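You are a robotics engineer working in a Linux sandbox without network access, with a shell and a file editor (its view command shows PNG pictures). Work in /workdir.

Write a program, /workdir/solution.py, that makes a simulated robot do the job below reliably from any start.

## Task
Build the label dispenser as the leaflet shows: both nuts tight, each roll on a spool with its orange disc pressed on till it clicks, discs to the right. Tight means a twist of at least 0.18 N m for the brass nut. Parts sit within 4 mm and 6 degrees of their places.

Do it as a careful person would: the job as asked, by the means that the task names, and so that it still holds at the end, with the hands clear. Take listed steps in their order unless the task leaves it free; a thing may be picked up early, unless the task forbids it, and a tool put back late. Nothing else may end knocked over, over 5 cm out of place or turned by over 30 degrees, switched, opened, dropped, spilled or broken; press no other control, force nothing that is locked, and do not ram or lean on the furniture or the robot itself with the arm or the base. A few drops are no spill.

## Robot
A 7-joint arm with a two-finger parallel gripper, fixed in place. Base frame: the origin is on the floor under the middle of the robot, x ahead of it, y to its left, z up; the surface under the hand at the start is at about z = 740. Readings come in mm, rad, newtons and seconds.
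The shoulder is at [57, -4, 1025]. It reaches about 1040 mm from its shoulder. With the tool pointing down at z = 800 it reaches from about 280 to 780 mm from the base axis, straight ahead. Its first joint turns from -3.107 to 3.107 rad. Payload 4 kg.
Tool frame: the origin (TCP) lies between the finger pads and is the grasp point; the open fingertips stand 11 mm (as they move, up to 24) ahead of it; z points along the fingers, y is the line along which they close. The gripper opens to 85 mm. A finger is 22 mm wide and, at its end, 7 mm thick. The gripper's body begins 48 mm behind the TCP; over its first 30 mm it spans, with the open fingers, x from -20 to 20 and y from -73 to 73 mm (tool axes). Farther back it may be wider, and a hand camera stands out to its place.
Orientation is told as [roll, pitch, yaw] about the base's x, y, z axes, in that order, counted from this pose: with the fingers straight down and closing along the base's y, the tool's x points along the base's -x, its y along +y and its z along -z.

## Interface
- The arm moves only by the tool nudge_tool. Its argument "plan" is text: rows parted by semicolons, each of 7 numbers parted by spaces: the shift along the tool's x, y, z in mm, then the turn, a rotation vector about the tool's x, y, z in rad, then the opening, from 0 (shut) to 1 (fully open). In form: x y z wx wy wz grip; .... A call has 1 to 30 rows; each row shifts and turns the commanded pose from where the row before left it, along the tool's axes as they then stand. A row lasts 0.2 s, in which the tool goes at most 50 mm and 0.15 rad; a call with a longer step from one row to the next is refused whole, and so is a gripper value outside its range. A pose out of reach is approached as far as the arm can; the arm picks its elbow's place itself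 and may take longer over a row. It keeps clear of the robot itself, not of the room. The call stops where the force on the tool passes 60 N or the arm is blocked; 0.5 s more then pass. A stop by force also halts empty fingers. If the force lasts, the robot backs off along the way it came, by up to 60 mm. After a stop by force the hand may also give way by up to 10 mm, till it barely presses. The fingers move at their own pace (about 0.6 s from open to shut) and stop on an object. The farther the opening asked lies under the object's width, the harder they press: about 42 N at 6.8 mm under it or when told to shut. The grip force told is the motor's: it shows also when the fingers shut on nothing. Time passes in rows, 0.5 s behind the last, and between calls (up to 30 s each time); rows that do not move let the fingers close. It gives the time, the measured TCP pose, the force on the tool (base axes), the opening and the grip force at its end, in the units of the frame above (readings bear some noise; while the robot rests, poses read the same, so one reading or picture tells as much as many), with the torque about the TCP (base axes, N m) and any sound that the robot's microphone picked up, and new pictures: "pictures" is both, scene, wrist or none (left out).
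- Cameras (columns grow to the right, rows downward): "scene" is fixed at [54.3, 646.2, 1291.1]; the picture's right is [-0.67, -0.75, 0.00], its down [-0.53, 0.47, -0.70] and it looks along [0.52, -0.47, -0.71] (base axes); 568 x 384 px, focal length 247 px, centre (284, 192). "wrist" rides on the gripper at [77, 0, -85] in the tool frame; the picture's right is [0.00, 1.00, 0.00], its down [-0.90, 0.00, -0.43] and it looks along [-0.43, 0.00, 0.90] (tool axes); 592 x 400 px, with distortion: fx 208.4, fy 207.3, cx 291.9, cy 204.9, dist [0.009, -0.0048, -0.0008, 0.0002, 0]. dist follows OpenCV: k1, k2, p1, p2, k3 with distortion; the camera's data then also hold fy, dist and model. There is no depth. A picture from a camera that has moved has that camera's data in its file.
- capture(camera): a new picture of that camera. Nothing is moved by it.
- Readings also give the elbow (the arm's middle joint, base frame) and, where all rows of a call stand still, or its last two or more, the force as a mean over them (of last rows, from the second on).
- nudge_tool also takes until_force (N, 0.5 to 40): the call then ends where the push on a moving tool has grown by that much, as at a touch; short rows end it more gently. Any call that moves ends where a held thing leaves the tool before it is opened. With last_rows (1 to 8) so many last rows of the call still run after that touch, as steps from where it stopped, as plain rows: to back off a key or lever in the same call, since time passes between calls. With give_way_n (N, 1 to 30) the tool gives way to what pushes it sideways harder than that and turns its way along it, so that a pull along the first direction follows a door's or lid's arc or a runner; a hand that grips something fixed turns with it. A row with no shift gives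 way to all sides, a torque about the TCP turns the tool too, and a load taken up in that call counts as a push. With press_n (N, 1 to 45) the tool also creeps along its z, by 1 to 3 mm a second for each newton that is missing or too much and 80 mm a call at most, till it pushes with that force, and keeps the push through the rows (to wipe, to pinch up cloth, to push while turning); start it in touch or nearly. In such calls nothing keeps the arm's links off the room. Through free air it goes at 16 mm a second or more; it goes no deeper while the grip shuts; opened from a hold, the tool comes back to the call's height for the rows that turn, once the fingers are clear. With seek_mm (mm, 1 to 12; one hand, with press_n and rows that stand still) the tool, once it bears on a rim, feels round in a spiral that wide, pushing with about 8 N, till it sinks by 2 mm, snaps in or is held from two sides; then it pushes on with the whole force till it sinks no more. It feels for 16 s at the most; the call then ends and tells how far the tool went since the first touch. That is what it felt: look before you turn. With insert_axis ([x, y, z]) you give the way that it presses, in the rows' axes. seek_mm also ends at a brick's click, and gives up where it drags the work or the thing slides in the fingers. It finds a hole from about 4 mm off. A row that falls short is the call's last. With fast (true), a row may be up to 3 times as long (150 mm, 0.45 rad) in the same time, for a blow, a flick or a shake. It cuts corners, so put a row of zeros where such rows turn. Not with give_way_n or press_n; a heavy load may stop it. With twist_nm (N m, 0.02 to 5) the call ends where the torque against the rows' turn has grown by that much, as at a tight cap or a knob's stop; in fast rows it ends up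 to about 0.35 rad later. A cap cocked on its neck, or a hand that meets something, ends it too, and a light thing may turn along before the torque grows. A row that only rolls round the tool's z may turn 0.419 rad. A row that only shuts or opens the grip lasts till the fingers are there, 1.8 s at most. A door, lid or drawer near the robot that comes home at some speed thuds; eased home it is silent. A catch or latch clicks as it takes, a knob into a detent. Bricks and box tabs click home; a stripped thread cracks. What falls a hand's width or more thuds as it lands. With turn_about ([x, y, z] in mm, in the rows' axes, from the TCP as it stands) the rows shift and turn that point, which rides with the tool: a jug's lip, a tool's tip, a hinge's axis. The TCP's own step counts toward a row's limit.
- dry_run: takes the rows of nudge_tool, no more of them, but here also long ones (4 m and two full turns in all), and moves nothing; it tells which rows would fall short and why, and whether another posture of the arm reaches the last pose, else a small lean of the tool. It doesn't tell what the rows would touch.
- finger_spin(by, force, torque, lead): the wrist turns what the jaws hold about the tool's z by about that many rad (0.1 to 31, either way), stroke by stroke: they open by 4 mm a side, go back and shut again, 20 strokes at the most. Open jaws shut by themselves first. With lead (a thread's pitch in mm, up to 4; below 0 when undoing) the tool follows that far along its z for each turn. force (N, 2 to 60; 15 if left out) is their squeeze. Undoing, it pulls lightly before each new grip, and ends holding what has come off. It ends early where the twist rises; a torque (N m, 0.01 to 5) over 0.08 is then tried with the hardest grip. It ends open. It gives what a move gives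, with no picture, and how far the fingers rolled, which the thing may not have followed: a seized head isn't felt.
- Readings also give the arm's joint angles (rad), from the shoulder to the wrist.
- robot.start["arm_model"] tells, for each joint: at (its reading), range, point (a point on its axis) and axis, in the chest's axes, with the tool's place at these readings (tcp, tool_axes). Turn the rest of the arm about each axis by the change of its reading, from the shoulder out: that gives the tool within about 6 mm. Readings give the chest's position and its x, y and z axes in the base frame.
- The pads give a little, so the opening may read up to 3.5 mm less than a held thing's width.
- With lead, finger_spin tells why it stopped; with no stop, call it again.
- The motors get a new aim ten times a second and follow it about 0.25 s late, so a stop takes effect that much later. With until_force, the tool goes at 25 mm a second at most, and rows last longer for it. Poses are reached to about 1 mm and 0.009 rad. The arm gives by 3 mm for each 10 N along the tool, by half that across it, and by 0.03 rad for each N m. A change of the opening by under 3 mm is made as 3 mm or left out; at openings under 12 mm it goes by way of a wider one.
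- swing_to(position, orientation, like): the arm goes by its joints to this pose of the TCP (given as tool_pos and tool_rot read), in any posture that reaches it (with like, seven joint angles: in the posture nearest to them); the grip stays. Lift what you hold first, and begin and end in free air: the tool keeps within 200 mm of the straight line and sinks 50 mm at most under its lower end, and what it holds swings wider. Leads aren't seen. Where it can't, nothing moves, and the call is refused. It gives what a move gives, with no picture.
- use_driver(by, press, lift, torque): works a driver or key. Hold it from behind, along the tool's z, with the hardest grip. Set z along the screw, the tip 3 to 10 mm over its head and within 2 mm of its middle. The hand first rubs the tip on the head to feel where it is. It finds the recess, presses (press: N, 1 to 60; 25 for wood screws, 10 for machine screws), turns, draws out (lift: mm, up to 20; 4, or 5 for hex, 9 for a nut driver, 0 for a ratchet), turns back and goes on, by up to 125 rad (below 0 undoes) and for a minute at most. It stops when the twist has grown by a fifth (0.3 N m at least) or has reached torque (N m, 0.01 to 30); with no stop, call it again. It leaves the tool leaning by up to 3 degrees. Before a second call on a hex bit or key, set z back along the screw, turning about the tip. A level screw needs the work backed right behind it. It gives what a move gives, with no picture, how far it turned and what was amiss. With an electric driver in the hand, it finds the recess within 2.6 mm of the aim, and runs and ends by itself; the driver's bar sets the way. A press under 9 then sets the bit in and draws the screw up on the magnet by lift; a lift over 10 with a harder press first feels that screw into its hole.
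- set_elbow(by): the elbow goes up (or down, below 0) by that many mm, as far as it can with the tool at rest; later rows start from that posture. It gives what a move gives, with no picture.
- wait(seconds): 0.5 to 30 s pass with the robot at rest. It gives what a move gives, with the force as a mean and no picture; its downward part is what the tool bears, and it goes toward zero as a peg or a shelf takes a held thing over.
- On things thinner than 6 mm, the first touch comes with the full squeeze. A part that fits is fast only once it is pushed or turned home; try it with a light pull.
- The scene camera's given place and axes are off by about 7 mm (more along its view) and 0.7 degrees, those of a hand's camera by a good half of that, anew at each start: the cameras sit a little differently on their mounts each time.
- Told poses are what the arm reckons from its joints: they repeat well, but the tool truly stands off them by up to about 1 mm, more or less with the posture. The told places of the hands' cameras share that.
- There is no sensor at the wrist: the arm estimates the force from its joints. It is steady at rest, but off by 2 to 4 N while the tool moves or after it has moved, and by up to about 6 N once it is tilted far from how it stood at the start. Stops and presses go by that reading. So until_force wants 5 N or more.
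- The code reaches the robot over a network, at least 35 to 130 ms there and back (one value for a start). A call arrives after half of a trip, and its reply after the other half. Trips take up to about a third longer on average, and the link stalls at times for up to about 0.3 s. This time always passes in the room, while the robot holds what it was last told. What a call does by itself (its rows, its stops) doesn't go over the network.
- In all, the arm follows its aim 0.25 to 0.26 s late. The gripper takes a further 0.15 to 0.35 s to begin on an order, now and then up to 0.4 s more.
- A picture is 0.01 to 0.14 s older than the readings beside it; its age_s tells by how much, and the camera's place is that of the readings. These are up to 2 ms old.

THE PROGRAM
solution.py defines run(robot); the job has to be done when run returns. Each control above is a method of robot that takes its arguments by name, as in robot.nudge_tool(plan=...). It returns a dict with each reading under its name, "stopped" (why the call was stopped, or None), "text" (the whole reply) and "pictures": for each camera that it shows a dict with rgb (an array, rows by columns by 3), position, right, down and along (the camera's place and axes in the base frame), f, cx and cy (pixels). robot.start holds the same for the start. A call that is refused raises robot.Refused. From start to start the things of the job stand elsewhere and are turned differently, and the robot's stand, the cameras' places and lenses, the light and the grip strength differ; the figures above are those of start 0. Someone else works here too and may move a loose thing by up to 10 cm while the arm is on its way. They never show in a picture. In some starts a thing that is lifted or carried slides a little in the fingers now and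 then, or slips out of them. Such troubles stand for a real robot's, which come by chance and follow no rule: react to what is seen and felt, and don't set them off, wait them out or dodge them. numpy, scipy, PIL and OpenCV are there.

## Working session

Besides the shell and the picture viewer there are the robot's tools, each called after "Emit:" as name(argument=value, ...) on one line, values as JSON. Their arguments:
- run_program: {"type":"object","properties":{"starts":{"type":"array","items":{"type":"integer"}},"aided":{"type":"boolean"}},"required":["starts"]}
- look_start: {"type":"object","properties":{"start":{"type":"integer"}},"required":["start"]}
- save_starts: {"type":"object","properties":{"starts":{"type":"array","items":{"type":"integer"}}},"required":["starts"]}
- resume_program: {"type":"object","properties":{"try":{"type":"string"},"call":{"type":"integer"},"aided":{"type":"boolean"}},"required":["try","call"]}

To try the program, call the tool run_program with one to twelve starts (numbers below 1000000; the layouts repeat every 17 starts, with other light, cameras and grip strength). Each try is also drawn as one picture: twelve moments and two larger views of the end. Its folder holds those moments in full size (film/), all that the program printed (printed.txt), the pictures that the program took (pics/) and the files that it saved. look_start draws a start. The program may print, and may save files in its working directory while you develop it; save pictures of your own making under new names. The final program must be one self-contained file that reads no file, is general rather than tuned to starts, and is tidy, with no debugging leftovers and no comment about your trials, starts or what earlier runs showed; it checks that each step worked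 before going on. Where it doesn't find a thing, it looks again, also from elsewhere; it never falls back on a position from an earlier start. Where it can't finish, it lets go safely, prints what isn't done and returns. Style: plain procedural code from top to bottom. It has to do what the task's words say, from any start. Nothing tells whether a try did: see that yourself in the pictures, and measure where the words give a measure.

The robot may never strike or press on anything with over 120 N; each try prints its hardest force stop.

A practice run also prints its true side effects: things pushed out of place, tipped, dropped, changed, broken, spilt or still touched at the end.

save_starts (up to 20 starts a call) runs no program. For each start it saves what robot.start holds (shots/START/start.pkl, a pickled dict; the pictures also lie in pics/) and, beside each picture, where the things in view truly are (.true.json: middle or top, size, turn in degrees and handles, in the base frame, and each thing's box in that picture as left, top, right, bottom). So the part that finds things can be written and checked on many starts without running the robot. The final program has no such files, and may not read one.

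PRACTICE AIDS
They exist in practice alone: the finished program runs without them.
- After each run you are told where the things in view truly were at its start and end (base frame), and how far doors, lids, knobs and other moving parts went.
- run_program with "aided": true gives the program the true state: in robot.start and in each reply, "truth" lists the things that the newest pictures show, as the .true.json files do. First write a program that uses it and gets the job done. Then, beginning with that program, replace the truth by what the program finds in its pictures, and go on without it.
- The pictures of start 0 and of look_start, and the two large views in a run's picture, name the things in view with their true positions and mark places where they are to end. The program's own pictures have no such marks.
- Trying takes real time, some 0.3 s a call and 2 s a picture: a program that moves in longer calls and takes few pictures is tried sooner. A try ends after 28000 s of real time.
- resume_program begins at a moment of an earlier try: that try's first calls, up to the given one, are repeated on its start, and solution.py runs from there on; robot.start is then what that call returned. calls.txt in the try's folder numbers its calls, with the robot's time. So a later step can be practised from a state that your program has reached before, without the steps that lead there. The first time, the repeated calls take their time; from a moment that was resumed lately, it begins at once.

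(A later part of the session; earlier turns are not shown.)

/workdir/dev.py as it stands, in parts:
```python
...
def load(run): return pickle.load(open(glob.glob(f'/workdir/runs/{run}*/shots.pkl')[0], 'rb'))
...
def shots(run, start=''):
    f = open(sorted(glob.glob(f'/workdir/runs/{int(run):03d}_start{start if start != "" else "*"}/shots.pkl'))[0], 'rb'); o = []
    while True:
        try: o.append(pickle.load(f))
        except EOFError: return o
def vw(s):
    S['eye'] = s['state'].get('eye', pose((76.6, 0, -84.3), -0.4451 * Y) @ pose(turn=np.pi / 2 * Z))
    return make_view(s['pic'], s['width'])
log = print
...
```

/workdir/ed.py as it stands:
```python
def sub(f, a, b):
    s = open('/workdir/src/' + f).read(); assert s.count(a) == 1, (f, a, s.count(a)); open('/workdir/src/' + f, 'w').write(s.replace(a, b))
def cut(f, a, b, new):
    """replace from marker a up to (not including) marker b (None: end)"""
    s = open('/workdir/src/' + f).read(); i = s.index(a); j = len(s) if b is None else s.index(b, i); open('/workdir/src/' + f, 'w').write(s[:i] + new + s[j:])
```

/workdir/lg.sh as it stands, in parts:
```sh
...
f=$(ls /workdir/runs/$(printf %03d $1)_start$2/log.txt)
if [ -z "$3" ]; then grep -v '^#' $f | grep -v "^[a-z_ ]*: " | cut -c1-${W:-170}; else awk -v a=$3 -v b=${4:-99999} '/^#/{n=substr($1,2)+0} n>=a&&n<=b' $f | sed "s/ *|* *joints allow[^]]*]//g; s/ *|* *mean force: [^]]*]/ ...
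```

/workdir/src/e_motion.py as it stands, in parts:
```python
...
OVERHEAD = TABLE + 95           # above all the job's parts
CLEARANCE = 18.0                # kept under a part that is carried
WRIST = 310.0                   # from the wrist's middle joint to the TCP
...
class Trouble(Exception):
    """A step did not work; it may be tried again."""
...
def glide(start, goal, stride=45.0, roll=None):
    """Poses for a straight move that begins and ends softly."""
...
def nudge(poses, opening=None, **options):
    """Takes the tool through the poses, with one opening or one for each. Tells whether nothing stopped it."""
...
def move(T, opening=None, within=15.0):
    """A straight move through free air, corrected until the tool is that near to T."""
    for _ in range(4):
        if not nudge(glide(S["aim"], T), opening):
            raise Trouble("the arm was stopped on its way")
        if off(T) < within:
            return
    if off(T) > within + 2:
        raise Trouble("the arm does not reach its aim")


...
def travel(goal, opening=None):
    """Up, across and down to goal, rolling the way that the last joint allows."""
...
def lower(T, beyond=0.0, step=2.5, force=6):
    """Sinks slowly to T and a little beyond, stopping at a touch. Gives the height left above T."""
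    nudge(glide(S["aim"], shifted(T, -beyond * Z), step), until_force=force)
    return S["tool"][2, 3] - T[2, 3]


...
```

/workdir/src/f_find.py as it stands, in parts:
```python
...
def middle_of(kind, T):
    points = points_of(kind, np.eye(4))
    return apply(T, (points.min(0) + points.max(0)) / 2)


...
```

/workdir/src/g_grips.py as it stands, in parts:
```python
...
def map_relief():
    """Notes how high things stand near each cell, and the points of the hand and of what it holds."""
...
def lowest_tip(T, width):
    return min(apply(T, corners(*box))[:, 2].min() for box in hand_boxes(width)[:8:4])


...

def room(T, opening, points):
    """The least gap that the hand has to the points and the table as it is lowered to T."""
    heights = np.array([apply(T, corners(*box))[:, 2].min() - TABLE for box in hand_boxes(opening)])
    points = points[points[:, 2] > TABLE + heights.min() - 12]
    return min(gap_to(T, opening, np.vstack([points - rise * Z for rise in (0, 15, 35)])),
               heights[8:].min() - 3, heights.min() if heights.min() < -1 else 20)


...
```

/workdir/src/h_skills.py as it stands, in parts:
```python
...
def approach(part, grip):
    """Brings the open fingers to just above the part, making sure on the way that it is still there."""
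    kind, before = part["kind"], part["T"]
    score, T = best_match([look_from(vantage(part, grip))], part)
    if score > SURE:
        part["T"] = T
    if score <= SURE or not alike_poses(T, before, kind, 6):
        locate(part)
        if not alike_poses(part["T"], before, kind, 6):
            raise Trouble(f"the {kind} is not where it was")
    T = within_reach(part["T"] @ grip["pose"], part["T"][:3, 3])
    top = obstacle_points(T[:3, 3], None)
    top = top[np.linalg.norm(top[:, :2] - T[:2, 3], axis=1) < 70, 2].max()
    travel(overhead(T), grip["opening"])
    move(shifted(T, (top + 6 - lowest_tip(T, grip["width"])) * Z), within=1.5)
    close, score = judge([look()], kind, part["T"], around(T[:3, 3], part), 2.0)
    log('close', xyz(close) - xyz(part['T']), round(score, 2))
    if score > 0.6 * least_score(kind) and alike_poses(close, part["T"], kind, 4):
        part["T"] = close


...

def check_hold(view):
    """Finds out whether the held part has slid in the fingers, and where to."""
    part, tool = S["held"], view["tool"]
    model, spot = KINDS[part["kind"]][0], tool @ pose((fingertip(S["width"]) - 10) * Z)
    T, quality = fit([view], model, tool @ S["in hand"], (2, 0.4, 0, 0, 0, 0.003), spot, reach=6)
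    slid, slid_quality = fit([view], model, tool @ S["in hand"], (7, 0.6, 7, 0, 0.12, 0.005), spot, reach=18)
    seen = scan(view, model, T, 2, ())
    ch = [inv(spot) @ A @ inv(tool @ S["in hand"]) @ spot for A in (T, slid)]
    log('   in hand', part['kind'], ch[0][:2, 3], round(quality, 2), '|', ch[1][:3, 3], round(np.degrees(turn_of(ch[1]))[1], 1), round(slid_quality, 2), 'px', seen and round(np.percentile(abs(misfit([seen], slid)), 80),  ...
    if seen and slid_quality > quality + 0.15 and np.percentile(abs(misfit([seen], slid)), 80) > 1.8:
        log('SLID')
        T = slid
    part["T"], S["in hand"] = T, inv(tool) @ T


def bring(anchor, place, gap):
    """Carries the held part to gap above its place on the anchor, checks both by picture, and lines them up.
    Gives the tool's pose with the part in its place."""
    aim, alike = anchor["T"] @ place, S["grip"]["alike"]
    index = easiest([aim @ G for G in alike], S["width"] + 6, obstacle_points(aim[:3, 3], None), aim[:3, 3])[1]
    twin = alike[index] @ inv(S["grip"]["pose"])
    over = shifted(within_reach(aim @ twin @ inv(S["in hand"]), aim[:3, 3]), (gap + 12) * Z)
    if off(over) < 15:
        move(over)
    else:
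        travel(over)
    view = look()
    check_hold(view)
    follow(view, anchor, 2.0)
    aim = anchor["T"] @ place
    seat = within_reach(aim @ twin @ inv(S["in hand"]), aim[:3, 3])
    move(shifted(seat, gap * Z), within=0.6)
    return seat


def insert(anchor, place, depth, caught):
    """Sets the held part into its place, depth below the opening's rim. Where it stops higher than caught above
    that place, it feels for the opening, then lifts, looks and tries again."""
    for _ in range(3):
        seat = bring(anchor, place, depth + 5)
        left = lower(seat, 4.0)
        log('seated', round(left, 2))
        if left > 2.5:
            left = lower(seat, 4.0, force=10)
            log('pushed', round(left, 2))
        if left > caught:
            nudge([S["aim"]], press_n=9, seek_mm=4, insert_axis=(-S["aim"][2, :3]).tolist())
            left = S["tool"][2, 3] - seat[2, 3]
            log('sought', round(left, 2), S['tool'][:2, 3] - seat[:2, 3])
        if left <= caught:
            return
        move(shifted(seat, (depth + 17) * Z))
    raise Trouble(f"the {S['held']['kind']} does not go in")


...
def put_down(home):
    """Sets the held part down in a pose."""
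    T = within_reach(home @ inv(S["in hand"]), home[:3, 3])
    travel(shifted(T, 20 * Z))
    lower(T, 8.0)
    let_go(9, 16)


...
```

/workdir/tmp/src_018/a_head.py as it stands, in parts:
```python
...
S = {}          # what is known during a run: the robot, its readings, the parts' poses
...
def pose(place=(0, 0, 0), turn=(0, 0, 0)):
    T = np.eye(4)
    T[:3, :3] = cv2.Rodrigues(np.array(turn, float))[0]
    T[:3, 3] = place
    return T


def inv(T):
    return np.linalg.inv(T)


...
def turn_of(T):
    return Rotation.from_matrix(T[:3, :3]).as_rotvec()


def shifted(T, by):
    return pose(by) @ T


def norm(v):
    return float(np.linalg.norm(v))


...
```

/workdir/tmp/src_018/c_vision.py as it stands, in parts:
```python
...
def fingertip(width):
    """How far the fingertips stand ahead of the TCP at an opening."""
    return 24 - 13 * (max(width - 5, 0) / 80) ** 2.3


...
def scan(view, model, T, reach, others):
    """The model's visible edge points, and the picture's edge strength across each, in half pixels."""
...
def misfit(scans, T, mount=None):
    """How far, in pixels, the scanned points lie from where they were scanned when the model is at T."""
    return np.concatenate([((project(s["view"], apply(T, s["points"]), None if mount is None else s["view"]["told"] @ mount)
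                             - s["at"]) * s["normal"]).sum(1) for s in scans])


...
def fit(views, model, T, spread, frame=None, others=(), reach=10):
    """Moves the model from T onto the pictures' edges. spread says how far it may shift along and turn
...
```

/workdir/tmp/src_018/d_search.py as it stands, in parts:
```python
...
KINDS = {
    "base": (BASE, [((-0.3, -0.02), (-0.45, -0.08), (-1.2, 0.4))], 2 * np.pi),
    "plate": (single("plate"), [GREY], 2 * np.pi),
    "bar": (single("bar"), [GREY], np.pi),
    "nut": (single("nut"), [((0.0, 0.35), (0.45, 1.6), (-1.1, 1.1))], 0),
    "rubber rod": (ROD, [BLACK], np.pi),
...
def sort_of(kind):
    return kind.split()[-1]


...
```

```bash
cd /workdir && python - <<'EOF'
from ed import *
cut('h_skills.py', 'def check_hold(view):', 'def bring', '''def check_hold(view):
    """Finds out how the held part lies in the fingers. It may have slid down, as it hangs now or as it was lifted."""
    part, tool = S["held"], view["tool"]
    model, held = KINDS[part["kind"]][0], tool @ S["in hand"]
    spot = tool @ pose((fingertip(S["width"]) - 10) * Z)
    deep = sort_of(part["kind"]) in ("plate", "spool", "roll", "unit")
    T, quality = fit([view], model, held, (2, 0.4, 2 * deep, 0, 0, 0.003), spot, reach=6)
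    slides = [0 * Z] + [by * down for by in (9, 18) for down in (-Z, held[:3, :3] @ -part["home"][2, :3]) if deep]
    slid, slid_quality = max((fit([view], model, shifted(held, by), (6, 0.6, 4, 0, 0.12, 0.005), spot, reach=14)
                              for by in slides), key=lambda found: found[1])
    seen = scan(view, model, T, 2, ())
    ch = [inv(spot) @ A @ inv(held) @ spot for A in (T, slid)]
    log('   in hand', part['kind'], ch[0][:3, 3], round(quality, 2), '|', ch[1][:3, 3], round(np.degrees(turn_of(ch[1]))[1], 1), round(slid_quality, 2), 'px', seen and round(np.percentile(abs(misfit([seen], slid)), 80), 1))
    if seen and slid_quality > quality + 0.15 and np.percentile(abs(misfit([seen], slid)), 80) > 1.8:
        log('SLID')
        T, quality = slid, slid_quality
    part["T"], S["in hand"] = T, inv(tool) @ T
    map_relief()
    if quality < (0.35 if deep else 0.2):
        raise Trouble(f"the {part['kind']} sits askew in the fingers")


''')
EOF
cat > t31.py <<'EOF'
from dev import *
import dev
cases = pickle.load(open('tmp/hold_cases.pkl', 'rb')); last = None; rows = []
notes = []; dev.log = lambda *a: notes.append(a); dev.map_relief = lambda: None
for r, st, i, kind, dlt in cases:
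    if int(r) < 16: continue
    if last != (r, st): sh = shots(r, st); last = (r, st)
    s = sh[i]; S.update(s['state']); view = vw(s); part = S['held']; tool = view['tool']
    if 'home' not in part: continue
    held = tool @ S['in hand']; notes.clear(); bad = False
    try: check_hold(view)
    except Trouble: bad = True
    e = tool[:3, :3].T @ (middle_of(kind, part['T']) - middle_of(kind, held) - dlt)
    rows.append((sort_of(kind), notes[0][3], *e))
    if bad or len(notes) > 1 or norm(e) > 3.3: print(r, st, i, 'true', tool[:3, :3].T @ dlt, *notes[0][1:], 'SLID'*(len(notes) > 1), 'BAD'*bad, 'err', e)
for k in sorted({r[0] for r in rows}):
    A = np.array([r[1:] for r in rows if r[0] == k]); print(k, len(A), 'q', np.percentile(A[:, 0], [0, 10, 50]), 'mean', np.median(A[:, 1:], 0), 'p90', np.percentile(abs(A[:, 1:]), 90, axis=0))
EOF
python t31.py
```

```text
016 20 49 true [-1.53 -0.14  3.65] steel rod [-1.13 -0.06 -0.  ] 0.33 | [ 2.51 -0.26  8.26] -3.5 0.54 px 3.5 SLID  err [ 3.79 -0.12  4.34]
017 22 59 true [ 14.66  -0.25 -23.9 ] plate [ 2.26  0.58 -0.84] 0.35 | [ 5.12  0.39 -4.65] 4.6 0.36 px 3.1  BAD err [-12.39   0.82  23.06]
018 19 39 true [-0.2   0.04  8.03] plate [-2.13  0.3   0.44] 0.42 | [-0.63  0.04  8.29] -0.2 0.78 px 12.7 SLID  err [-0.46 -0.04  0.24]
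018 27 290 true [-4.36  0.28  3.58] rubber rod [-0.17  0.56  0.  ] 0.41 | [-0.79  0.41  6.47] 2.5 0.45 px 0.5   err [ 4.2   0.25 -3.58]
020 36 31 true [ 5.    0.97 20.86] plate [-1.7  -0.08 -1.91] 0.28 | [ 4.04  0.61 21.43] 0.9 0.76 px 34.5 SLID  err [-0.81 -0.36  0.57]
020 36 80 true [-3.72 -6.75 18.81] plate [ 1.35 -0.53  2.64] 0.19 | [ 2.62  1.14 12.47] 2.2 0.35 px 15.3 SLID BAD err [ 6.81  7.87 -6.23]
bar 13 q [0.78 0.79 0.85] mean [-0.05 -0.    0.12] p90 [0.8  0.78 0.81]
nut 31 q [0.33 0.53 0.65] mean [-0.02 -0.03  0.14] p90 [0.88 0.76 0.75]
plate 61 q [0.19 0.68 0.76] mean [-0.33  0.01  0.33] p90 [1.08 0.98 1.  ]
rod 21 q [0.33 0.48 0.65] mean [0.06 0.03 0.14] p90 [2.45 0.9  1.2 ]
roll 19 q [0.78 0.82 0.88] mean [-0.09 -0.08 -0.14] p90 [0.73 0.55 0.53]
spool 5 q [0.51 0.55 0.62] mean [-0.3  -0.16 -0.52] p90 [0.68 0.94 0.99]
unit 21 q [0.48 0.51 0.54] mean [-0.06  0.07 -0.2 ] p90 [0.74 0.64 1.35]
```

```bash
cd /workdir && python - <<'EOF'
from ed import *
sub('e_motion.py', 'CLEARANCE = 18.0 ', 'CLEARANCE = 24.0 ')
sub('e_motion.py', '''        if not nudge(glide(S["aim"], T), opening):
''', '''        if not nudge(glide(S["aim"], T), opening) or norm(S["reply"]["force"]) > 15:
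''')
sub('h_skills.py', '(gap + 12) * Z)\n', '(gap + 19) * Z)\n')
sub('h_skills.py', '''    move(shifted(seat, gap * Z), within=0.6)
''', '''    if lower(shifted(seat, gap * Z), step=5) < 2:
        move(shifted(seat, gap * Z), within=0.6)
''')
sub('h_skills.py', '(depth + 17) * Z', '(depth + 24) * Z')
sub('h_skills.py', '''    travel(shifted(T, 20 * Z))
    lower(T, 8.0)
''', '''    travel(shifted(T, 30 * Z))
    lower(T, 8.0, 4.0)
''')
EOF
W=170 ./lg.sh 20 56 | grep -v "^again\|^found\|^   hint\|^close\|^  check\|^   in hand\|^follow\|^DONE\|^width\|^confirm" | awk '/FORCED DROP red unit/{f=1} f' | head -90 | cut -c1-150
```

```text
FORCED DROP red unit 8 of 18 base frame [  87. -127.   87.] low 50
TROUBLE the red unit slipped out of the fingers
locate red unit 0.0 [ 3.72 10.21  0.4 ] 15
located red unit 0.58 [472.75 347.51 772.61] 159 15 loose
TRUTH [(472, 348, 771, -97, 16), (856, 358, 760, -43, 0), (725, 112, 760, 35, 0)]
take red unit [479.82 343.48 741.15 159.31] cost 7.2 w 51.6 tilt 51
left 43.0 off 43.0
TROUBLE the fingers met something at the red unit
locate red unit 0.11 [ -3.11 -15.19   5.87] 17
located red unit 0.66 [479.99 359.64 771.96] 124 15 loose
TRUTH [(479, 361, 771, -97, 16), (856, 358, 760, -43, 0), (725, 112, 760, 35, 0)]
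take red unit [483.82 352.24 740.54 123.92] cost 8.4 w 51.6 tilt 47
left 40.6 off 40.6
TROUBLE the fingers met something at the red unit
locate red unit 0.58 [-2.55 -4.58 -0.35] 10
located red unit 0.58 [480.95 355.94 772.13] 124 15 loose
TRUTH [(480, 357, 771, -107, 16), (856, 358, 760, -43, 0), (725, 112, 760, 35, 0)]
take red unit [488.74 352.92 740.73 124.07] cost 9.1 w 51.6 tilt 53
left 43.9 off 43.9
TROUBLE the fingers met something at the red unit
locate red unit 0.62 [ 0.52 -1.22 -0.37] 5
located red unit 0.62 [480.24 354.06 771.74] 125 16 loose
TRUTH [(480, 355, 771, -107, 16), (856, 358, 760, -43, 0), (725, 112, 760, 35, 0)]
take red unit [488.94 353.73 740.43 124.57] cost 12.0 w 51.6 tilt 65
left 45.5 off 45.5
TROUBLE the fingers met something at the red unit
locate red unit 0.59 [-0.12 -0.77  0.4 ] 0
located red unit 0.59 [480.32 354.03 772.32] 125 15 loose
TRUTH [(480, 355, 771, -107, 16), (856, 358, 760, -43, 0), (725, 112, 760, 35, 0)]
take red unit [488.95 353.64 741.   124.57] cost 14.4 w 51.6 tilt 57
left 44.3 off 44.3
TROUBLE the fingers met something at the red unit
locate red unit 0.56 [ 1.31 -1.87  0.13] 5
located red unit 0.56 [480.36 352.91 772.48] 125 16 loose
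TRUTH [(480, 354, 771, -108, 16), (856, 358, 760, -43, 0), (725, 112, 760, 35, 0)]
take red unit [489.15 355.37 741.29 125.49] cost 16.0 w 51.6 tilt 58
left 45.2 off 45.2
TROUBLE the fingers met something at the red unit
locate red unit 0.54 [ 0.04 -0.52 -0.17] 1
located red unit 0.54 [480.77 352.95 772.5 ] 125 16 loose
TRUTH [(480, 354, 771, -109, 16), (856, 358, 760, -43, 0), (725, 112, 760, 35, 0)]
take red unit [489.46 355.14 741.26 125.43] cost 19.4 w 51.6 tilt 65
left 43.5 off 43.6
TROUBLE the fingers met something at the red unit
locate red unit 0.58 [-1.1  -1.22 -1.42] 1
located red unit 0.58 [481.38 352.01 771.54] 125 16 loose
TRUTH [(481, 353, 771, -109, 16), (856, 358, 760, -43, 0), (725, 112, 760, 35, 0)]
take red unit [490.22 353.94 740.32 125.29] cost 19.7 w 51.6 tilt 49
left 45.4 off 45.4
TROUBLE the fingers met something at the red unit
locate steel rod 0.36 [ 1.   -0.81 -2.74] 2
   snug 0.36
located steel rod 0.46 [483.02 423.33 774.61] -40 0 on
TRUTH [(484, 425, 775, 51, 90), (501, 445, 775, 51, 90)]
locate red unit 0.58 [ 1.63 -0.55  0.52] 5
located red unit 0.58 [481.84 350.51 771.88] 126 17 loose
TRUTH [(482, 351, 771, -110, 16), (856, 358, 760, -43, 0), (725, 112, 760, 35, 0)]
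take red unit [490.11 355.03 740.77 126.44] cost 18.5 w 51.6 tilt 57
left 46.3 off 46.3
TROUBLE the fingers met something at the red unit
locate spool 0.0 [ 0.06  0.42 -0.44] 0
   snug 0.64
located spool 0.74 [719.73 353.47 779.34] 49 0 on
TRUTH [(482, 351, 773, -58, 16), (661, 286, 780, -41, 0), (719, 355, 780, -41, 0)]
locate steel rod 0.0 [ -2.42  -3.03 -14.42] 7
   snug 0.33
located steel rod 0.43 [483.76 424.52 774.61] -39 0 on
TRUTH [(484, 425, 775, 51, 90), (501, 445, 775, 51, 90)]
locate red unit 0.57 [ 0.63 -0.11 -0.17] 0
located red unit 0.57 [482.45 350.67 771.71] 126 17 loose
TRUTH [(482, 351, 771, -111, 16), (856, 358, 760, -43, 0), (725, 112, 760, 35, 0)]
take red unit [490.74 355.22 740.62 126.45] cost 24.2 w 51.6 tilt 62
left 46.4 off 46.4
TROUBLE the fingers met something at the red unit
locate red unit 0.58 [-0.05 -0.05  0.08] 2
located red unit 0.58 [481.9  351.35 771.86] 126 17 loose
TRUTH [(481, 352, 771, -111, 16), (856, 358, 760, -43, 0), (725, 112, 760, 35, 0)]
take red unit [490.54 354.69 740.71 125.87] cost 26.6 w 51.6 tilt 51
left 46.1 off 46.1
TROUBLE the fingers met something at the red unit
locate red unit 0.59 [ 0.85 -0.35  0.19] 2
located red unit 0.59 [482.16 350.63 772.  ] 126 17 loose
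TRUTH [(482, 351, 771, -111, 16), (856, 358, 760, -43, 0), (725, 112, 760, 35, 0)]
take red unit [490.46 355.25 740.92 126.5 ] cost 26.3 w 51.6 tilt 57
left 46.3 off 46.3
TROUBLE the fingers met something at the red unit
locate red unit 0.57 [ 0.56  0.02 -0.03] 0
located red unit 0.57 [482.55 350.64 772.02] 127 17 loose
TRUTH [(482, 351, 771, -111, 16), (856, 358, 760, -43, 0), (725, 112, 760, 35, 0)]
take red unit [490.65 355.14 740.87 126.51] cost 30.7 w 51.6 tilt 46
```

```bash
cd /workdir && python - <<'EOF'
from ed import *
sub('g_grips.py', '''def room(T, opening, points):''', '''def way_up(T):
    """The steepest way up along the faces of the fingers, for each mm of height."""
    up = Z - T[2, 1] * T[:3, 1]
    return up / max(up[2], 0.5)


def room(T, opening, points):''')
sub('g_grips.py', 'points - rise * Z for rise', 'points - rise * way_up(T) for rise')
sub('h_skills.py', '''(top + 6 - lowest_tip(T, grip["width"])) * Z)''', '''(top + 6 - lowest_tip(T, grip["width"])) * way_up(T))''')
EOF
F='^again\|^found\|^   hint\|^close\|^  check\|^   in hand\|^follow\|^DONE\|^confirm\|^stroke\|^twists'
W=150 ./lg.sh 20 44 | grep -v "$F" | awk '/FORCED DROP bar/{f=1} f' | head -100
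```

```text
FORCED DROP bar 10 of 11 base frame [ 0. 64. 80.] low 74
TROUBLE the bar slipped out of the fingers
locate bar 0.0 [0.37 2.86 1.58] 20
located bar 0.87 [526.36 522.35 771.84] -51 88 loose
TRUTH [(524, 526, 772, -51, 90)]
take bar [530.88 526.05 771.63 -50.71] cost 16.0 w 11.7 tilt 5
left 0.6 off 0.3
width 11.9
free spot 13.7 [366.83 406.83 756.26 132.15] tilt 50
locate bar 0.49 [-4.12 -0.38 -0.94] 40
located bar 0.9 [366.29 406.11 745.49] 134 2 loose
TRUTH [(367, 406, 746, 134, 0)]
take bar [366.29 406.11 740.   134.13] cost 5.5 w 20.0 tilt 20
left 10.0 off 10.1
TROUBLE the fingers met something at the bar
locate bar 0.38 [-2.21 -3.94  0.03] 3
located bar 0.87 [369.89 436.49 745.77] 135 4 loose
TRUTH [(371, 436, 746, 135, 0)]
take bar [369.89 436.49 740.   134.94] cost 7.3 w 20.0 tilt 20
left 42.3 off 42.4
TROUBLE the fingers met something at the bar
locate bar 0.88 [0.22 0.18 0.  ] 1
located bar 0.88 [370.19 436.58 745.85] 135 1 loose
TRUTH [(371, 436, 746, 135, 0)]
take bar [370.19 436.58 740.   134.94] cost 7.7 w 20.0 tilt 20
left -0.5 off 0.3
width 19.9
seated 10.39
pushed 10.39
sought 0.49 [-0.66 -1.06]
take nut [121.13 507.71 740.     0.  ] cost 1.2 w 29.4 tilt 14
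left -0.0 off 0.2
width 29.0
FORCED DROP nut 6 of 18 base frame [-249. -157.   43.] low 36
TROUBLE the nut slipped out of the fingers
locate nut 0.0 [-2.17  7.1   1.26] 20
located nut 0.65 [191.19 577.69 748.06] 0 5 loose
TRUTH [(102, 591, 747, 159, 0), (192, 577, 747, 125, 0)]
take nut [191.14 577.69 740.    -0.24] cost 1.5 w 29.4 tilt 14
left 0.4 off 0.2
width 29.0
seated 0.06
take nut [100.95 591.59 740.     0.  ] cost 2.1 w 29.4 tilt 14
left 0.5 off 0.3
width 29.7
FORCED DROP nut 17 of 25 base frame [ 25. -57.  92.] low 84
TROUBLE the nut slipped out of the fingers
locate spool 0.55 [ 0.28 -0.3  -0.26] 1
located spool 0.55 [723.97 267.41 773.71] 0 0 loose
TRUTH [(537, 231, 780, -45, 0), (724, 267, 773, -13, 0), (700, 399, 774, -93, 20)]
locate nut 0.0 [ 6.28 -2.2   1.79] 7
located nut 0.58 [426.74 439.98 765.65] 0 2 loose
TRUTH [(428, 439, 765, 106, 0), (445, 639, 782, -38, 0)]
take nut [426.45 440.   758.26  -0.05] cost 3.7 w 29.4 tilt 5
left -0.6 off 0.3
width 30.1
seated 0.3
holding 0.25
holding 0.3
holding 0.35
holding 0.4
holding 0.27
holding 0.28
down [-0.35  0.16  0.47] 0.72
TRUTH [(619, 427, 781, 131, 0), (445, 639, 781, 90, 0)]
down [-1.21  0.33  1.18] 0.73
TRUTH [(619, 427, 781, 131, 0), (445, 639, 781, 90, 0)]
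take rubber rod [328.5  284.97 757.   132.32] cost 3.5 w 10.0 tilt 14
left 0.3 off 0.3
width 10.1
FORCED DROP rubber rod 6 of 11 base frame [  27. -130.   68.] low 60
TROUBLE the rubber rod slipped out of the fingers
locate rubber rod 0.0 [-0.48 -0.26  5.08] 1
located rubber rod 0.63 [384.62 365.55 747.37] 131 0 loose
TRUTH [(361, 314, 757, 42, 90), (385, 365, 748, 41, 90)]
take rubber rod [384.62 365.55 747.8  131.15] cost 3.5 w 10.0 tilt 14
left 0.1 off 0.2
width 10.1
seated 0.08
take steel rod [361.3  314.55 757.   132.38] cost 5.4 w 10.0 tilt 14
locate steel rod 0.55 [ 0.9   0.92 -1.24] 1
located steel rod 0.55 [360.02 314.59 755.68] 132 1 loose
TRUTH [(361, 314, 757, 42, 90), (455, 470, 775, 39, 90)]
left 0.1 off 0.3
width 10.1
FORCED DROP steel rod 2 of 9 base frame [  55. -194.   34.] low 25
TROUBLE the steel rod slipped out of the fingers
locate steel rod 0.26 [1.62 4.58 1.  ] 1
located steel rod 0.54 [360.6  315.12 756.9 ] -47 0 loose
TRUTH [(361, 315, 757, 43, 90), (455, 470, 775, 39, 90)]
take steel rod [360.6  315.12 756.98 -46.62] cost 5.4 w 10.0 tilt 14
left -0.3 off 0.3
width 10.1
seated 0.33
real 2585 cpu 362
```

```bash
cd /workdir && awk '/take bar \[366.29/{f=1} f{print; n++} n>16{exit}' runs/020_start44/log.txt | sed "s/ *|* *joints allow[^]]*]//g; s/ M \[[^]]*\]//; s/fit_bar>fit_part>//" | cut -c1-200;  awk '/take bar \[369.89/{f=1} f{print; n++} n>14{exit}' runs/020_start44/log.txt | sed "s/ *|* *joints allow[^]]*]//g; s/ M \[[^]]*\]//; s/fit_bar>fit_part>//" | cut -c1-200
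```

```text
take bar [366.29 406.11 740.   134.13] cost 5.5 w 20.0 tilt 20
#279 take>approach>look_from>travel 25  t676 [409.8, 361.6, 889.3] F [3.5, -1.0, -1.6] w 85.0 0.0 q [ 0.2  0.7 -0.6  1.5  0.1  1.   1.6]  
#280 take>approach>look_from>travel>lift_elbow set_elbow {'by': 200} t677 [409.6, 361.6, 889.2] F [2.1, -1.3, -0.8] w 85.0 0.0 q [ 0.4  0.7 -0.3  1.5 -0.2  1.   1.8]  out of reach, approached as far a
#281 take>approach>look_from>look PIC 99
again bar [ 0.41 -0.06  0.   -0.06] 0.94
#282 take>approach>travel 4  t680 [364.7, 407.5, 848.4] F [1.3, 0.0, -2.4] w 30.1 0.1 q [ 0.5  0.7 -0.3  1.6 -0.2  0.9  1.7]  
#283 take>approach>move 3  t681 [364.9, 407.5, 793.6] F [2.4, -2.1, 0.6] w 30.1 0.0 q [ 0.5  0.8 -0.3  1.6 -0.2  0.7  1.7]  
#284 take>approach>look PIC 100
close [3.35 2.9  0.   0.79] 0.28
#285 take>lower 7 {'until_force': 6} t683 [365.4, 407.7, 777.9] F [1.6, -0.9, 0.6] w 30.1 0.1 q [ 0.5  0.9 -0.3  1.6 -0.2  0.7  1.7]  stopped in row 6: the force on the tool changed by as much as was 
left 10.0 off 10.1
TROUBLE the fingers met something at the bar
#286 free_hand>set_fingers 1  t684 [365.4, 407.7, 777.9] F [1.9, -0.6, -0.2] w 38.1 0.0 q [ 0.5  0.9 -0.3  1.6 -0.2  0.7  1.7]  
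#287 free_hand 5  t686 [363.3, 408.3, 858.8] F [1.3, -1.2, -2.7] w 38.1 0.1 q [ 0.5  0.7 -0.4  1.6 -0.2  0.9  1.7]  
#288 inspect>look_over>look_from>travel 15  t690 [467.3, 479.4, 960.3] F [3.1, -1.2, -2.6] w 85.0 0.1 q [ 1.   0.9  0.3  0.8 -0.2  1.5 -0.1]  
#289 inspect>look_over>look_from>look PIC 101
#290 inspect>look_over>look_from>travel 9  t694 [314.0, 680.2, 938.2] F [3.4, -2.3, -0.9] w 85.0 0.0 q [ 1.3  1.   0.2  0.6 -0.2  1.4 -0.5]  
take bar [369.89 436.49 740.   134.94] cost 7.3 w 20.0 tilt 20
#318 take>approach>look_from>travel 25  t777 [413.6, 392.1, 888.6] F [1.8, -2.2, -1.8] w 85.0 0.0 q [ 0.3  0.8 -0.6  1.4  0.1  1.   1.5]  
#319 take>approach>look_from>travel>lift_elbow set_elbow {'by': 200} t778 [413.6, 392.1, 888.8] F [2.2, -3.4, -0.9] w 85.0 0.0 q [ 0.4  0.7 -0.3  1.4 -0.1  1.   1.7]  out of reach, approached as far a
#320 take>approach>look_from>look PIC 115
again bar [ 0.44  0.08  0.   -0.07] 0.94
#321 take>approach>travel 4  t781 [368.3, 438.8, 849.0] F [3.8, -2.5, 1.3] w 30.8 0.0 q [ 0.6  0.8 -0.3  1.5 -0.1  0.9  1.6]  
#322 take>approach>move 2  t783 [368.0, 439.5, 816.9] F [3.4, 2.2, -1.5] w 30.8 0.1 q [ 0.6  0.8 -0.3  1.5 -0.1  0.8  1.7]  
#323 take>approach>look PIC 116
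close [ 0.08 -0.1   0.    0.07] 0.89
#324 take>lower 11 {'until_force': 6} t784 [368.6, 439.9, 810.2] F [2.0, 0.3, -1.5] w 30.8 0.1 q [ 0.6  0.8 -0.3  1.5 -0.1  0.8  1.7]  stopped in row 4: the force on the tool changed by as much as was
left 42.3 off 42.4
TROUBLE the fingers met something at the bar
#325 free_hand>set_fingers 1  t785 [368.0, 439.0, 810.2] F [2.0, -0.6, 0.9] w 38.8 0.1 q [ 0.6  0.8 -0.3  1.5 -0.1  0.8  1.7]  
#326 free_hand 3  t786 [368.2, 439.2, 860.2] F [5.0, -1.3, -1.9] w 38.8 0.1 q [ 0.6  0.8 -0.4  1.5 -0.1  0.9  1.6]  
#327 inspect>look_over>look_from>travel 16  t791 [466.3, 479.8, 960.4] F [0.6, -0.1, -1.1] w 84.7 0.0 q [ 1.   0.9  0.2  0.8 -0.2  1.5 -0.1]  
```

```bash
cd /workdir; ls; wc -l src/*; cat mk.sh; cat lg.sh
```

```text
__pycache__
dev.py
dev_tail.py
drop_tail.py
e1.py
ed.py
geo.py
lg.sh
lib0.py
lib1.py
mk.sh
mont.py
pics
runs
sh.py
shots
solution.py
src
start0
t1.py
t10.py
t11.py
t12.py
t13.py
t14.py
t15.py
t16.py
t17.py
t18.py
t19.py
t2.py
t20.py
t21.py
t22.py
t23.py
t24.py
t25.py
t26.py
t27.py
t28.py
t29.py
t3.py
t30.py
t31.py
t4.py
t5.py
t6.py
t7.py
t8.py
t9.py
tmp
up.py
vis.py
x1.py
x2.py
x3.py
x4.py
x5.py
   63 src/a_head.py
  144 src/b_shapes.py
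  167 src/c_vision.py
  115 src/d_search.py
  237 src/e_motion.py
  215 src/f_find.py
  233 src/g_grips.py
  479 src/h_skills.py
   88 src/y_start.py
   31 src/z_run.py
 1772 total
#!/bin/bash
# mk.sh [main-file]: development build
cd /workdir; cat src/[a-y]_*.py ${1:-src/z_run.py} dev_tail.py > solution.py; python -m py_compile solution.py && wc -l solution.py
#!/bin/bash
# lg.sh run start [from] [to]: compact log ; no from: only notes
f=$(ls /workdir/runs/$(printf %03d $1)_start$2/log.txt)
if [ -z "$3" ]; then grep -v '^#' $f | grep -v "^[a-z_ ]*: " | cut -c1-${W:-170}; else awk -v a=$3 -v b=${4:-99999} '/^#/{n=substr($1,2)+0} n>=a&&n<=b' $f | sed "s/ *|* *joints allow[^]]*]//g; s/ *|* *mean force: [^]]*]//g; s/ | [a-z 0-9']*\*//g" | sed 's/fit_part>//; s/attempt>//; s/the force on the tool changed by as much as was asked; the commanded pose now lies on the ro[a-z ,]*/TOUCH/g' | cut -c1-${W:-230}; fi
```

```bash
cd /workdir; cat src/a_head.py src/b_shapes.py
```

```text
"""Builds the label dispenser: plates, locking bar, nuts, rods, then three loaded spools.

Lengths are in mm, angles in rad, poses are 4 x 4 matrices in the robot's base frame.
Parts are found by laying their known outlines over the hand camera's pictures.
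"""
import itertools

import cv2
import numpy as np
from scipy.spatial.transform import Rotation

X, Y, Z = np.eye(3)
TABLE = 740.0
S = {}          # what is known during a run: the robot, its readings, the parts' poses


# ---------------------------------------------------------------- poses

def pose(place=(0, 0, 0), turn=(0, 0, 0)):
    T = np.eye(4)
    T[:3, :3] = cv2.Rodrigues(np.array(turn, float))[0]
    T[:3, 3] = place
    return T


def inv(T):
    return np.linalg.inv(T)


def apply(T, points):
    return np.asarray(points, float) @ T[:3, :3].T + T[:3, 3]


def turn_of(T):
    return Rotation.from_matrix(T[:3, :3]).as_rotvec()


def shifted(T, by):
    return pose(by) @ T


def norm(v):
    return float(np.linalg.norm(v))


def level(angle):
    return np.array([np.cos(angle), np.sin(angle), 0.0])


def heading(v):
    return float(np.arctan2(v[1], v[0]))


def wrap(angle):
    return (angle + np.pi) % (2 * np.pi) - np.pi


def between(a, b):
    """The shortest turn that takes direction a to direction b."""
    axis = np.cross(a, b)
    return axis / max(norm(axis), 1e-9) * np.arctan2(norm(axis), a @ b)


# ---------------------------------------------------------------- the parts' shapes

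def spaced(low, high, gap):
    n = max(1, round(abs(high - low) / gap))
    return low + (high - low) * (np.arange(n) + 0.5) / n


def line(a, b, gap=6.0):
    """Points along an edge, each with the edge's direction."""
    a, b = np.array(a, float), np.array(b, float)
    along = (b - a) / norm(b - a)
    return np.array([(*(a + k * along), *along) for k in spaced(0, norm(b - a), gap)])


def ring(radius, z, x=0.0, y=0.0):
    a = np.linspace(0, 2 * np.pi, int(np.clip(radius * 2, 12, 44)), endpoint=False)
    c, s = np.cos(a), np.sin(a)
    return np.c_[x + radius * c, y + radius * s, z + 0 * a, -s, c, 0 * a]


def raster(profile):
    mask = np.zeros((1000, 1400), np.uint8)
    cv2.fillPoly(mask, [np.int32(np.round((np.array(profile) + (175, 125)) * 4))], 1)
    return cv2.erode(mask, np.ones((3, 3), np.uint8)) > 0


def sides(profile, gap):
    """Points round a profile, each with the outward direction."""
    return [(p[0], p[1], p[4], -p[3]) for a, b in zip(profile, profile[1:] + profile[:1])
            for p in line((*a, 0), (*b, 0), gap)]


def prism(profile, half, marks=(), gap=6.0):
    """A (y, z) profile drawn out along x from -half to half."""
    edges = list(marks)
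    for a, b in zip(profile, profile[1:] + profile[:1]):
        edges += [line((x, *a), (x, *b), gap) for x in (-half, half)]
        edges.append(line((-half, *a), (half, *a), min(gap, half * 0.7)))
    mask = raster(profile)
    skin = [(x, y, z, 0, ny, nz) for y, z, ny, nz in sides(profile, gap) for x in spaced(-half, half, gap)]
    rows, columns = np.nonzero(cv2.erode(np.uint8(mask), np.ones((15, 15), np.uint8))[::32, ::32])
    skin += [(side * half, 8 * c - 175, 8 * r - 125, side, 0, 0) for r, c in zip(rows, columns) for side in (-1, 1)]
    return dict(half=half, mask=mask, edges=np.vstack(edges), walls=[], skin=np.array(skin))


def block(length, width, height, marks=(), gap=8.0):
    y = width / 2
    return prism([(-y, 0), (y, 0), (y, height), (-y, height)], length / 2, marks, gap)


def turned(profile):
    """An (r, z) profile turned about z."""
    walls = [(a[0], a[1], b[1]) for a, b in zip(profile, profile[1:]) if a[0] == b[0] > 0]
    skin = [(*(r * level(a) + z * Z), *(nr * level(a) + nz * Z)) for r, z, nr, nz in sides(profile, 5.0) if r
            for a in spaced(0, 2 * np.pi, min(6 / r, 0.7))]
    return dict(half=None, mask=raster([(r or -2, z) for r, z in profile]), walls=walls, skin=np.array(skin),
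                edges=np.vstack([ring(r, z) for r, z in profile if r]))


def notch(middle, half, floor, top):
    return [(middle + half + 2.5, top), (middle + half, top - 2.5), (middle + half, floor),
            (middle - half, floor), (middle - half, top - 2.5), (middle - half - 2.5, top)]


def slot_rim(u):
    rim = [(u + x * 8.9, y * 76.9, 18) for x, y in ((-1, -1), (1, -1), (1, 1), (-1, 1))]
    return np.vstack([line(a, b, 8) for a, b in zip(rim, rim[1:] + rim[:1])])


# The base's frame: x to the right, y to the back (the studs' side), z up from the table.
SLOTS = (-103.5, -34.5, 34.5, 103.5)
STUD_X, STUD_Y = 137.0, 64.0
PIN_NOTCH, RUBBER_NOTCH, STEEL_NOTCH = 5.0, -35.5, -61.5
HOLES = (-90.0, 0.0, 90.0)
BAR_SEAT, NUT_SEAT, NUT_START, PITCH = 22.0, 34.0, 41.5, 1.25
SLOT_FLOOR, HOLE_FLOOR, ROLL_SEAT, DISC_SEAT = 8.0, 7.3, 12.0, 41.5
SHAPES = {
    "base": block(310, 170, 18),
    "slots": dict(block(8, 8, 8), edges=np.vstack([slot_rim(x) for x in SLOTS])),
    "stud": turned([(0, 18), (4, 18), (4, 44), (0, 45)]),
    "plate": prism([(-75, 0), (75, 0), (75, 14), (41, 14), (41, 37), (21, 58), *notch(PIN_NOTCH, 4.8, 42, 58),
                    (-9, 58), (-21.4, 45.5), (-21.4, 35.8), *notch(RUBBER_NOTCH, 5.6, 21.7, 35.8),
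                    *notch(STEEL_NOTCH, 5.6, 21.7, 35.8), (-75, 35.8)], 7.0),
    "bar": block(303.4, 19.7, 11.7, [ring(5, 11.7, x) for x in (-STUD_X, STUD_X)]),
    "nut": turned([(4, 0), (9, 0), (9, 4.2), (13.7, 4.2), (13.7, 14.8), (4, 14.8)]),
    "rod": turned([(0, -119), (7.8, -119), (7.8, -114), (5, -114), (5, 114), (7.8, 114), (7.8, 119), (0, 119)]),
    "rest": block(12, 70, 17, gap=5),
    "holder": block(242, 60, 15),
    "spool": turned([(0, 0), (4, 0), (4, 8), (29, 8), (29, 11.5), (12.2, 11.5), (12.2, 40.2), (4, 40.2), (4, 65), (0, 66)]),
    "roll": turned([(13.1, 0), (26, 0), (26, 40.1), (13.1, 40.1)]),
    "disc": turned([(4.1, 0), (12, 0), (12, 14), (28.4, 14), (28.4, 16.8), (4.1, 16.8)]),
}


def inside(name, points):
    """Which of the points, given in the shape's own frame, lie in its material."""
    shape = SHAPES[name]
    if shape["half"] is None:
        across, within = np.hypot(points[..., 0], points[..., 1]), True
    else:
        across, within = points[..., 1], abs(points[..., 0]) < shape["half"] - 0.25
    if name == "base":
        within &= (abs(points[..., :1] - SLOTS).min(-1) > 8) | (abs(across) > 76) | (points[..., 2] < SLOT_FLOOR)
    column = np.clip((across + 175) * 4 + 0.5, 0, 1399).astype(int)
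    row = np.clip((points[..., 2] + 125) * 4 + 0.5, 0, 999).astype(int)
    return shape["mask"][row, column] & within


def features(pieces, which):
    """The "edges" or the "skin" of the pieces, each a (shape, pose), as points with directions."""
    return np.vstack([np.c_[apply(T, SHAPES[name][which][:, :3]), SHAPES[name][which][:, 3:] @ T[:3, :3].T]
                      for name, T in pieces])


def hidden(points, eye, pieces):
    toward = (eye - points) / np.linalg.norm(eye - points, axis=1, keepdims=True)
    rays = points[:, None] + toward[:, None] * (0.8 + np.arange(30.0) ** 1.4)[:, None]
    return np.any([inside(name, apply(inv(T), rays)).any(1) for name, T in pieces], 0)


def outline(pieces, eye, others=()):
    """The edge points of the pieces that can be seen from eye past the others."""
    found = [features(pieces, "edges")]
    for name, T in pieces:
        local = apply(inv(T), eye)
        for radius, low, high in SHAPES[name]["walls"]:
            if norm(local[:2]) > 1.2 * radius:
                for side in (-1, 1):
                    rim = radius * level(heading(local) + side * np.arccos(radius / norm(local[:2])))
                    found.append(line(apply(T, rim + low * Z), apply(T, rim + high * Z), 3 + abs(high - low) / 60))
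    found = np.vstack(found)
    toward = (eye - found[:, :3]) / np.linalg.norm(eye - found[:, :3], axis=1, keepdims=True)
    found = found[abs((toward * found[:, 3:]).sum(1)) < 0.93]
    return found[~hidden(found[:, :3], eye, [*pieces, *others])]


def top_points(pieces):
    """Points spread over the faces of the pieces that are seen from above."""
    skin = features(pieces, "skin")
    tops = skin[skin[:, 5] > 0.68, :3]
    tops = tops[np.random.default_rng(0).permutation(len(tops))[:80]]
    return tops[~hidden(tops, tops[0] + 5000 * Z, pieces)]
```

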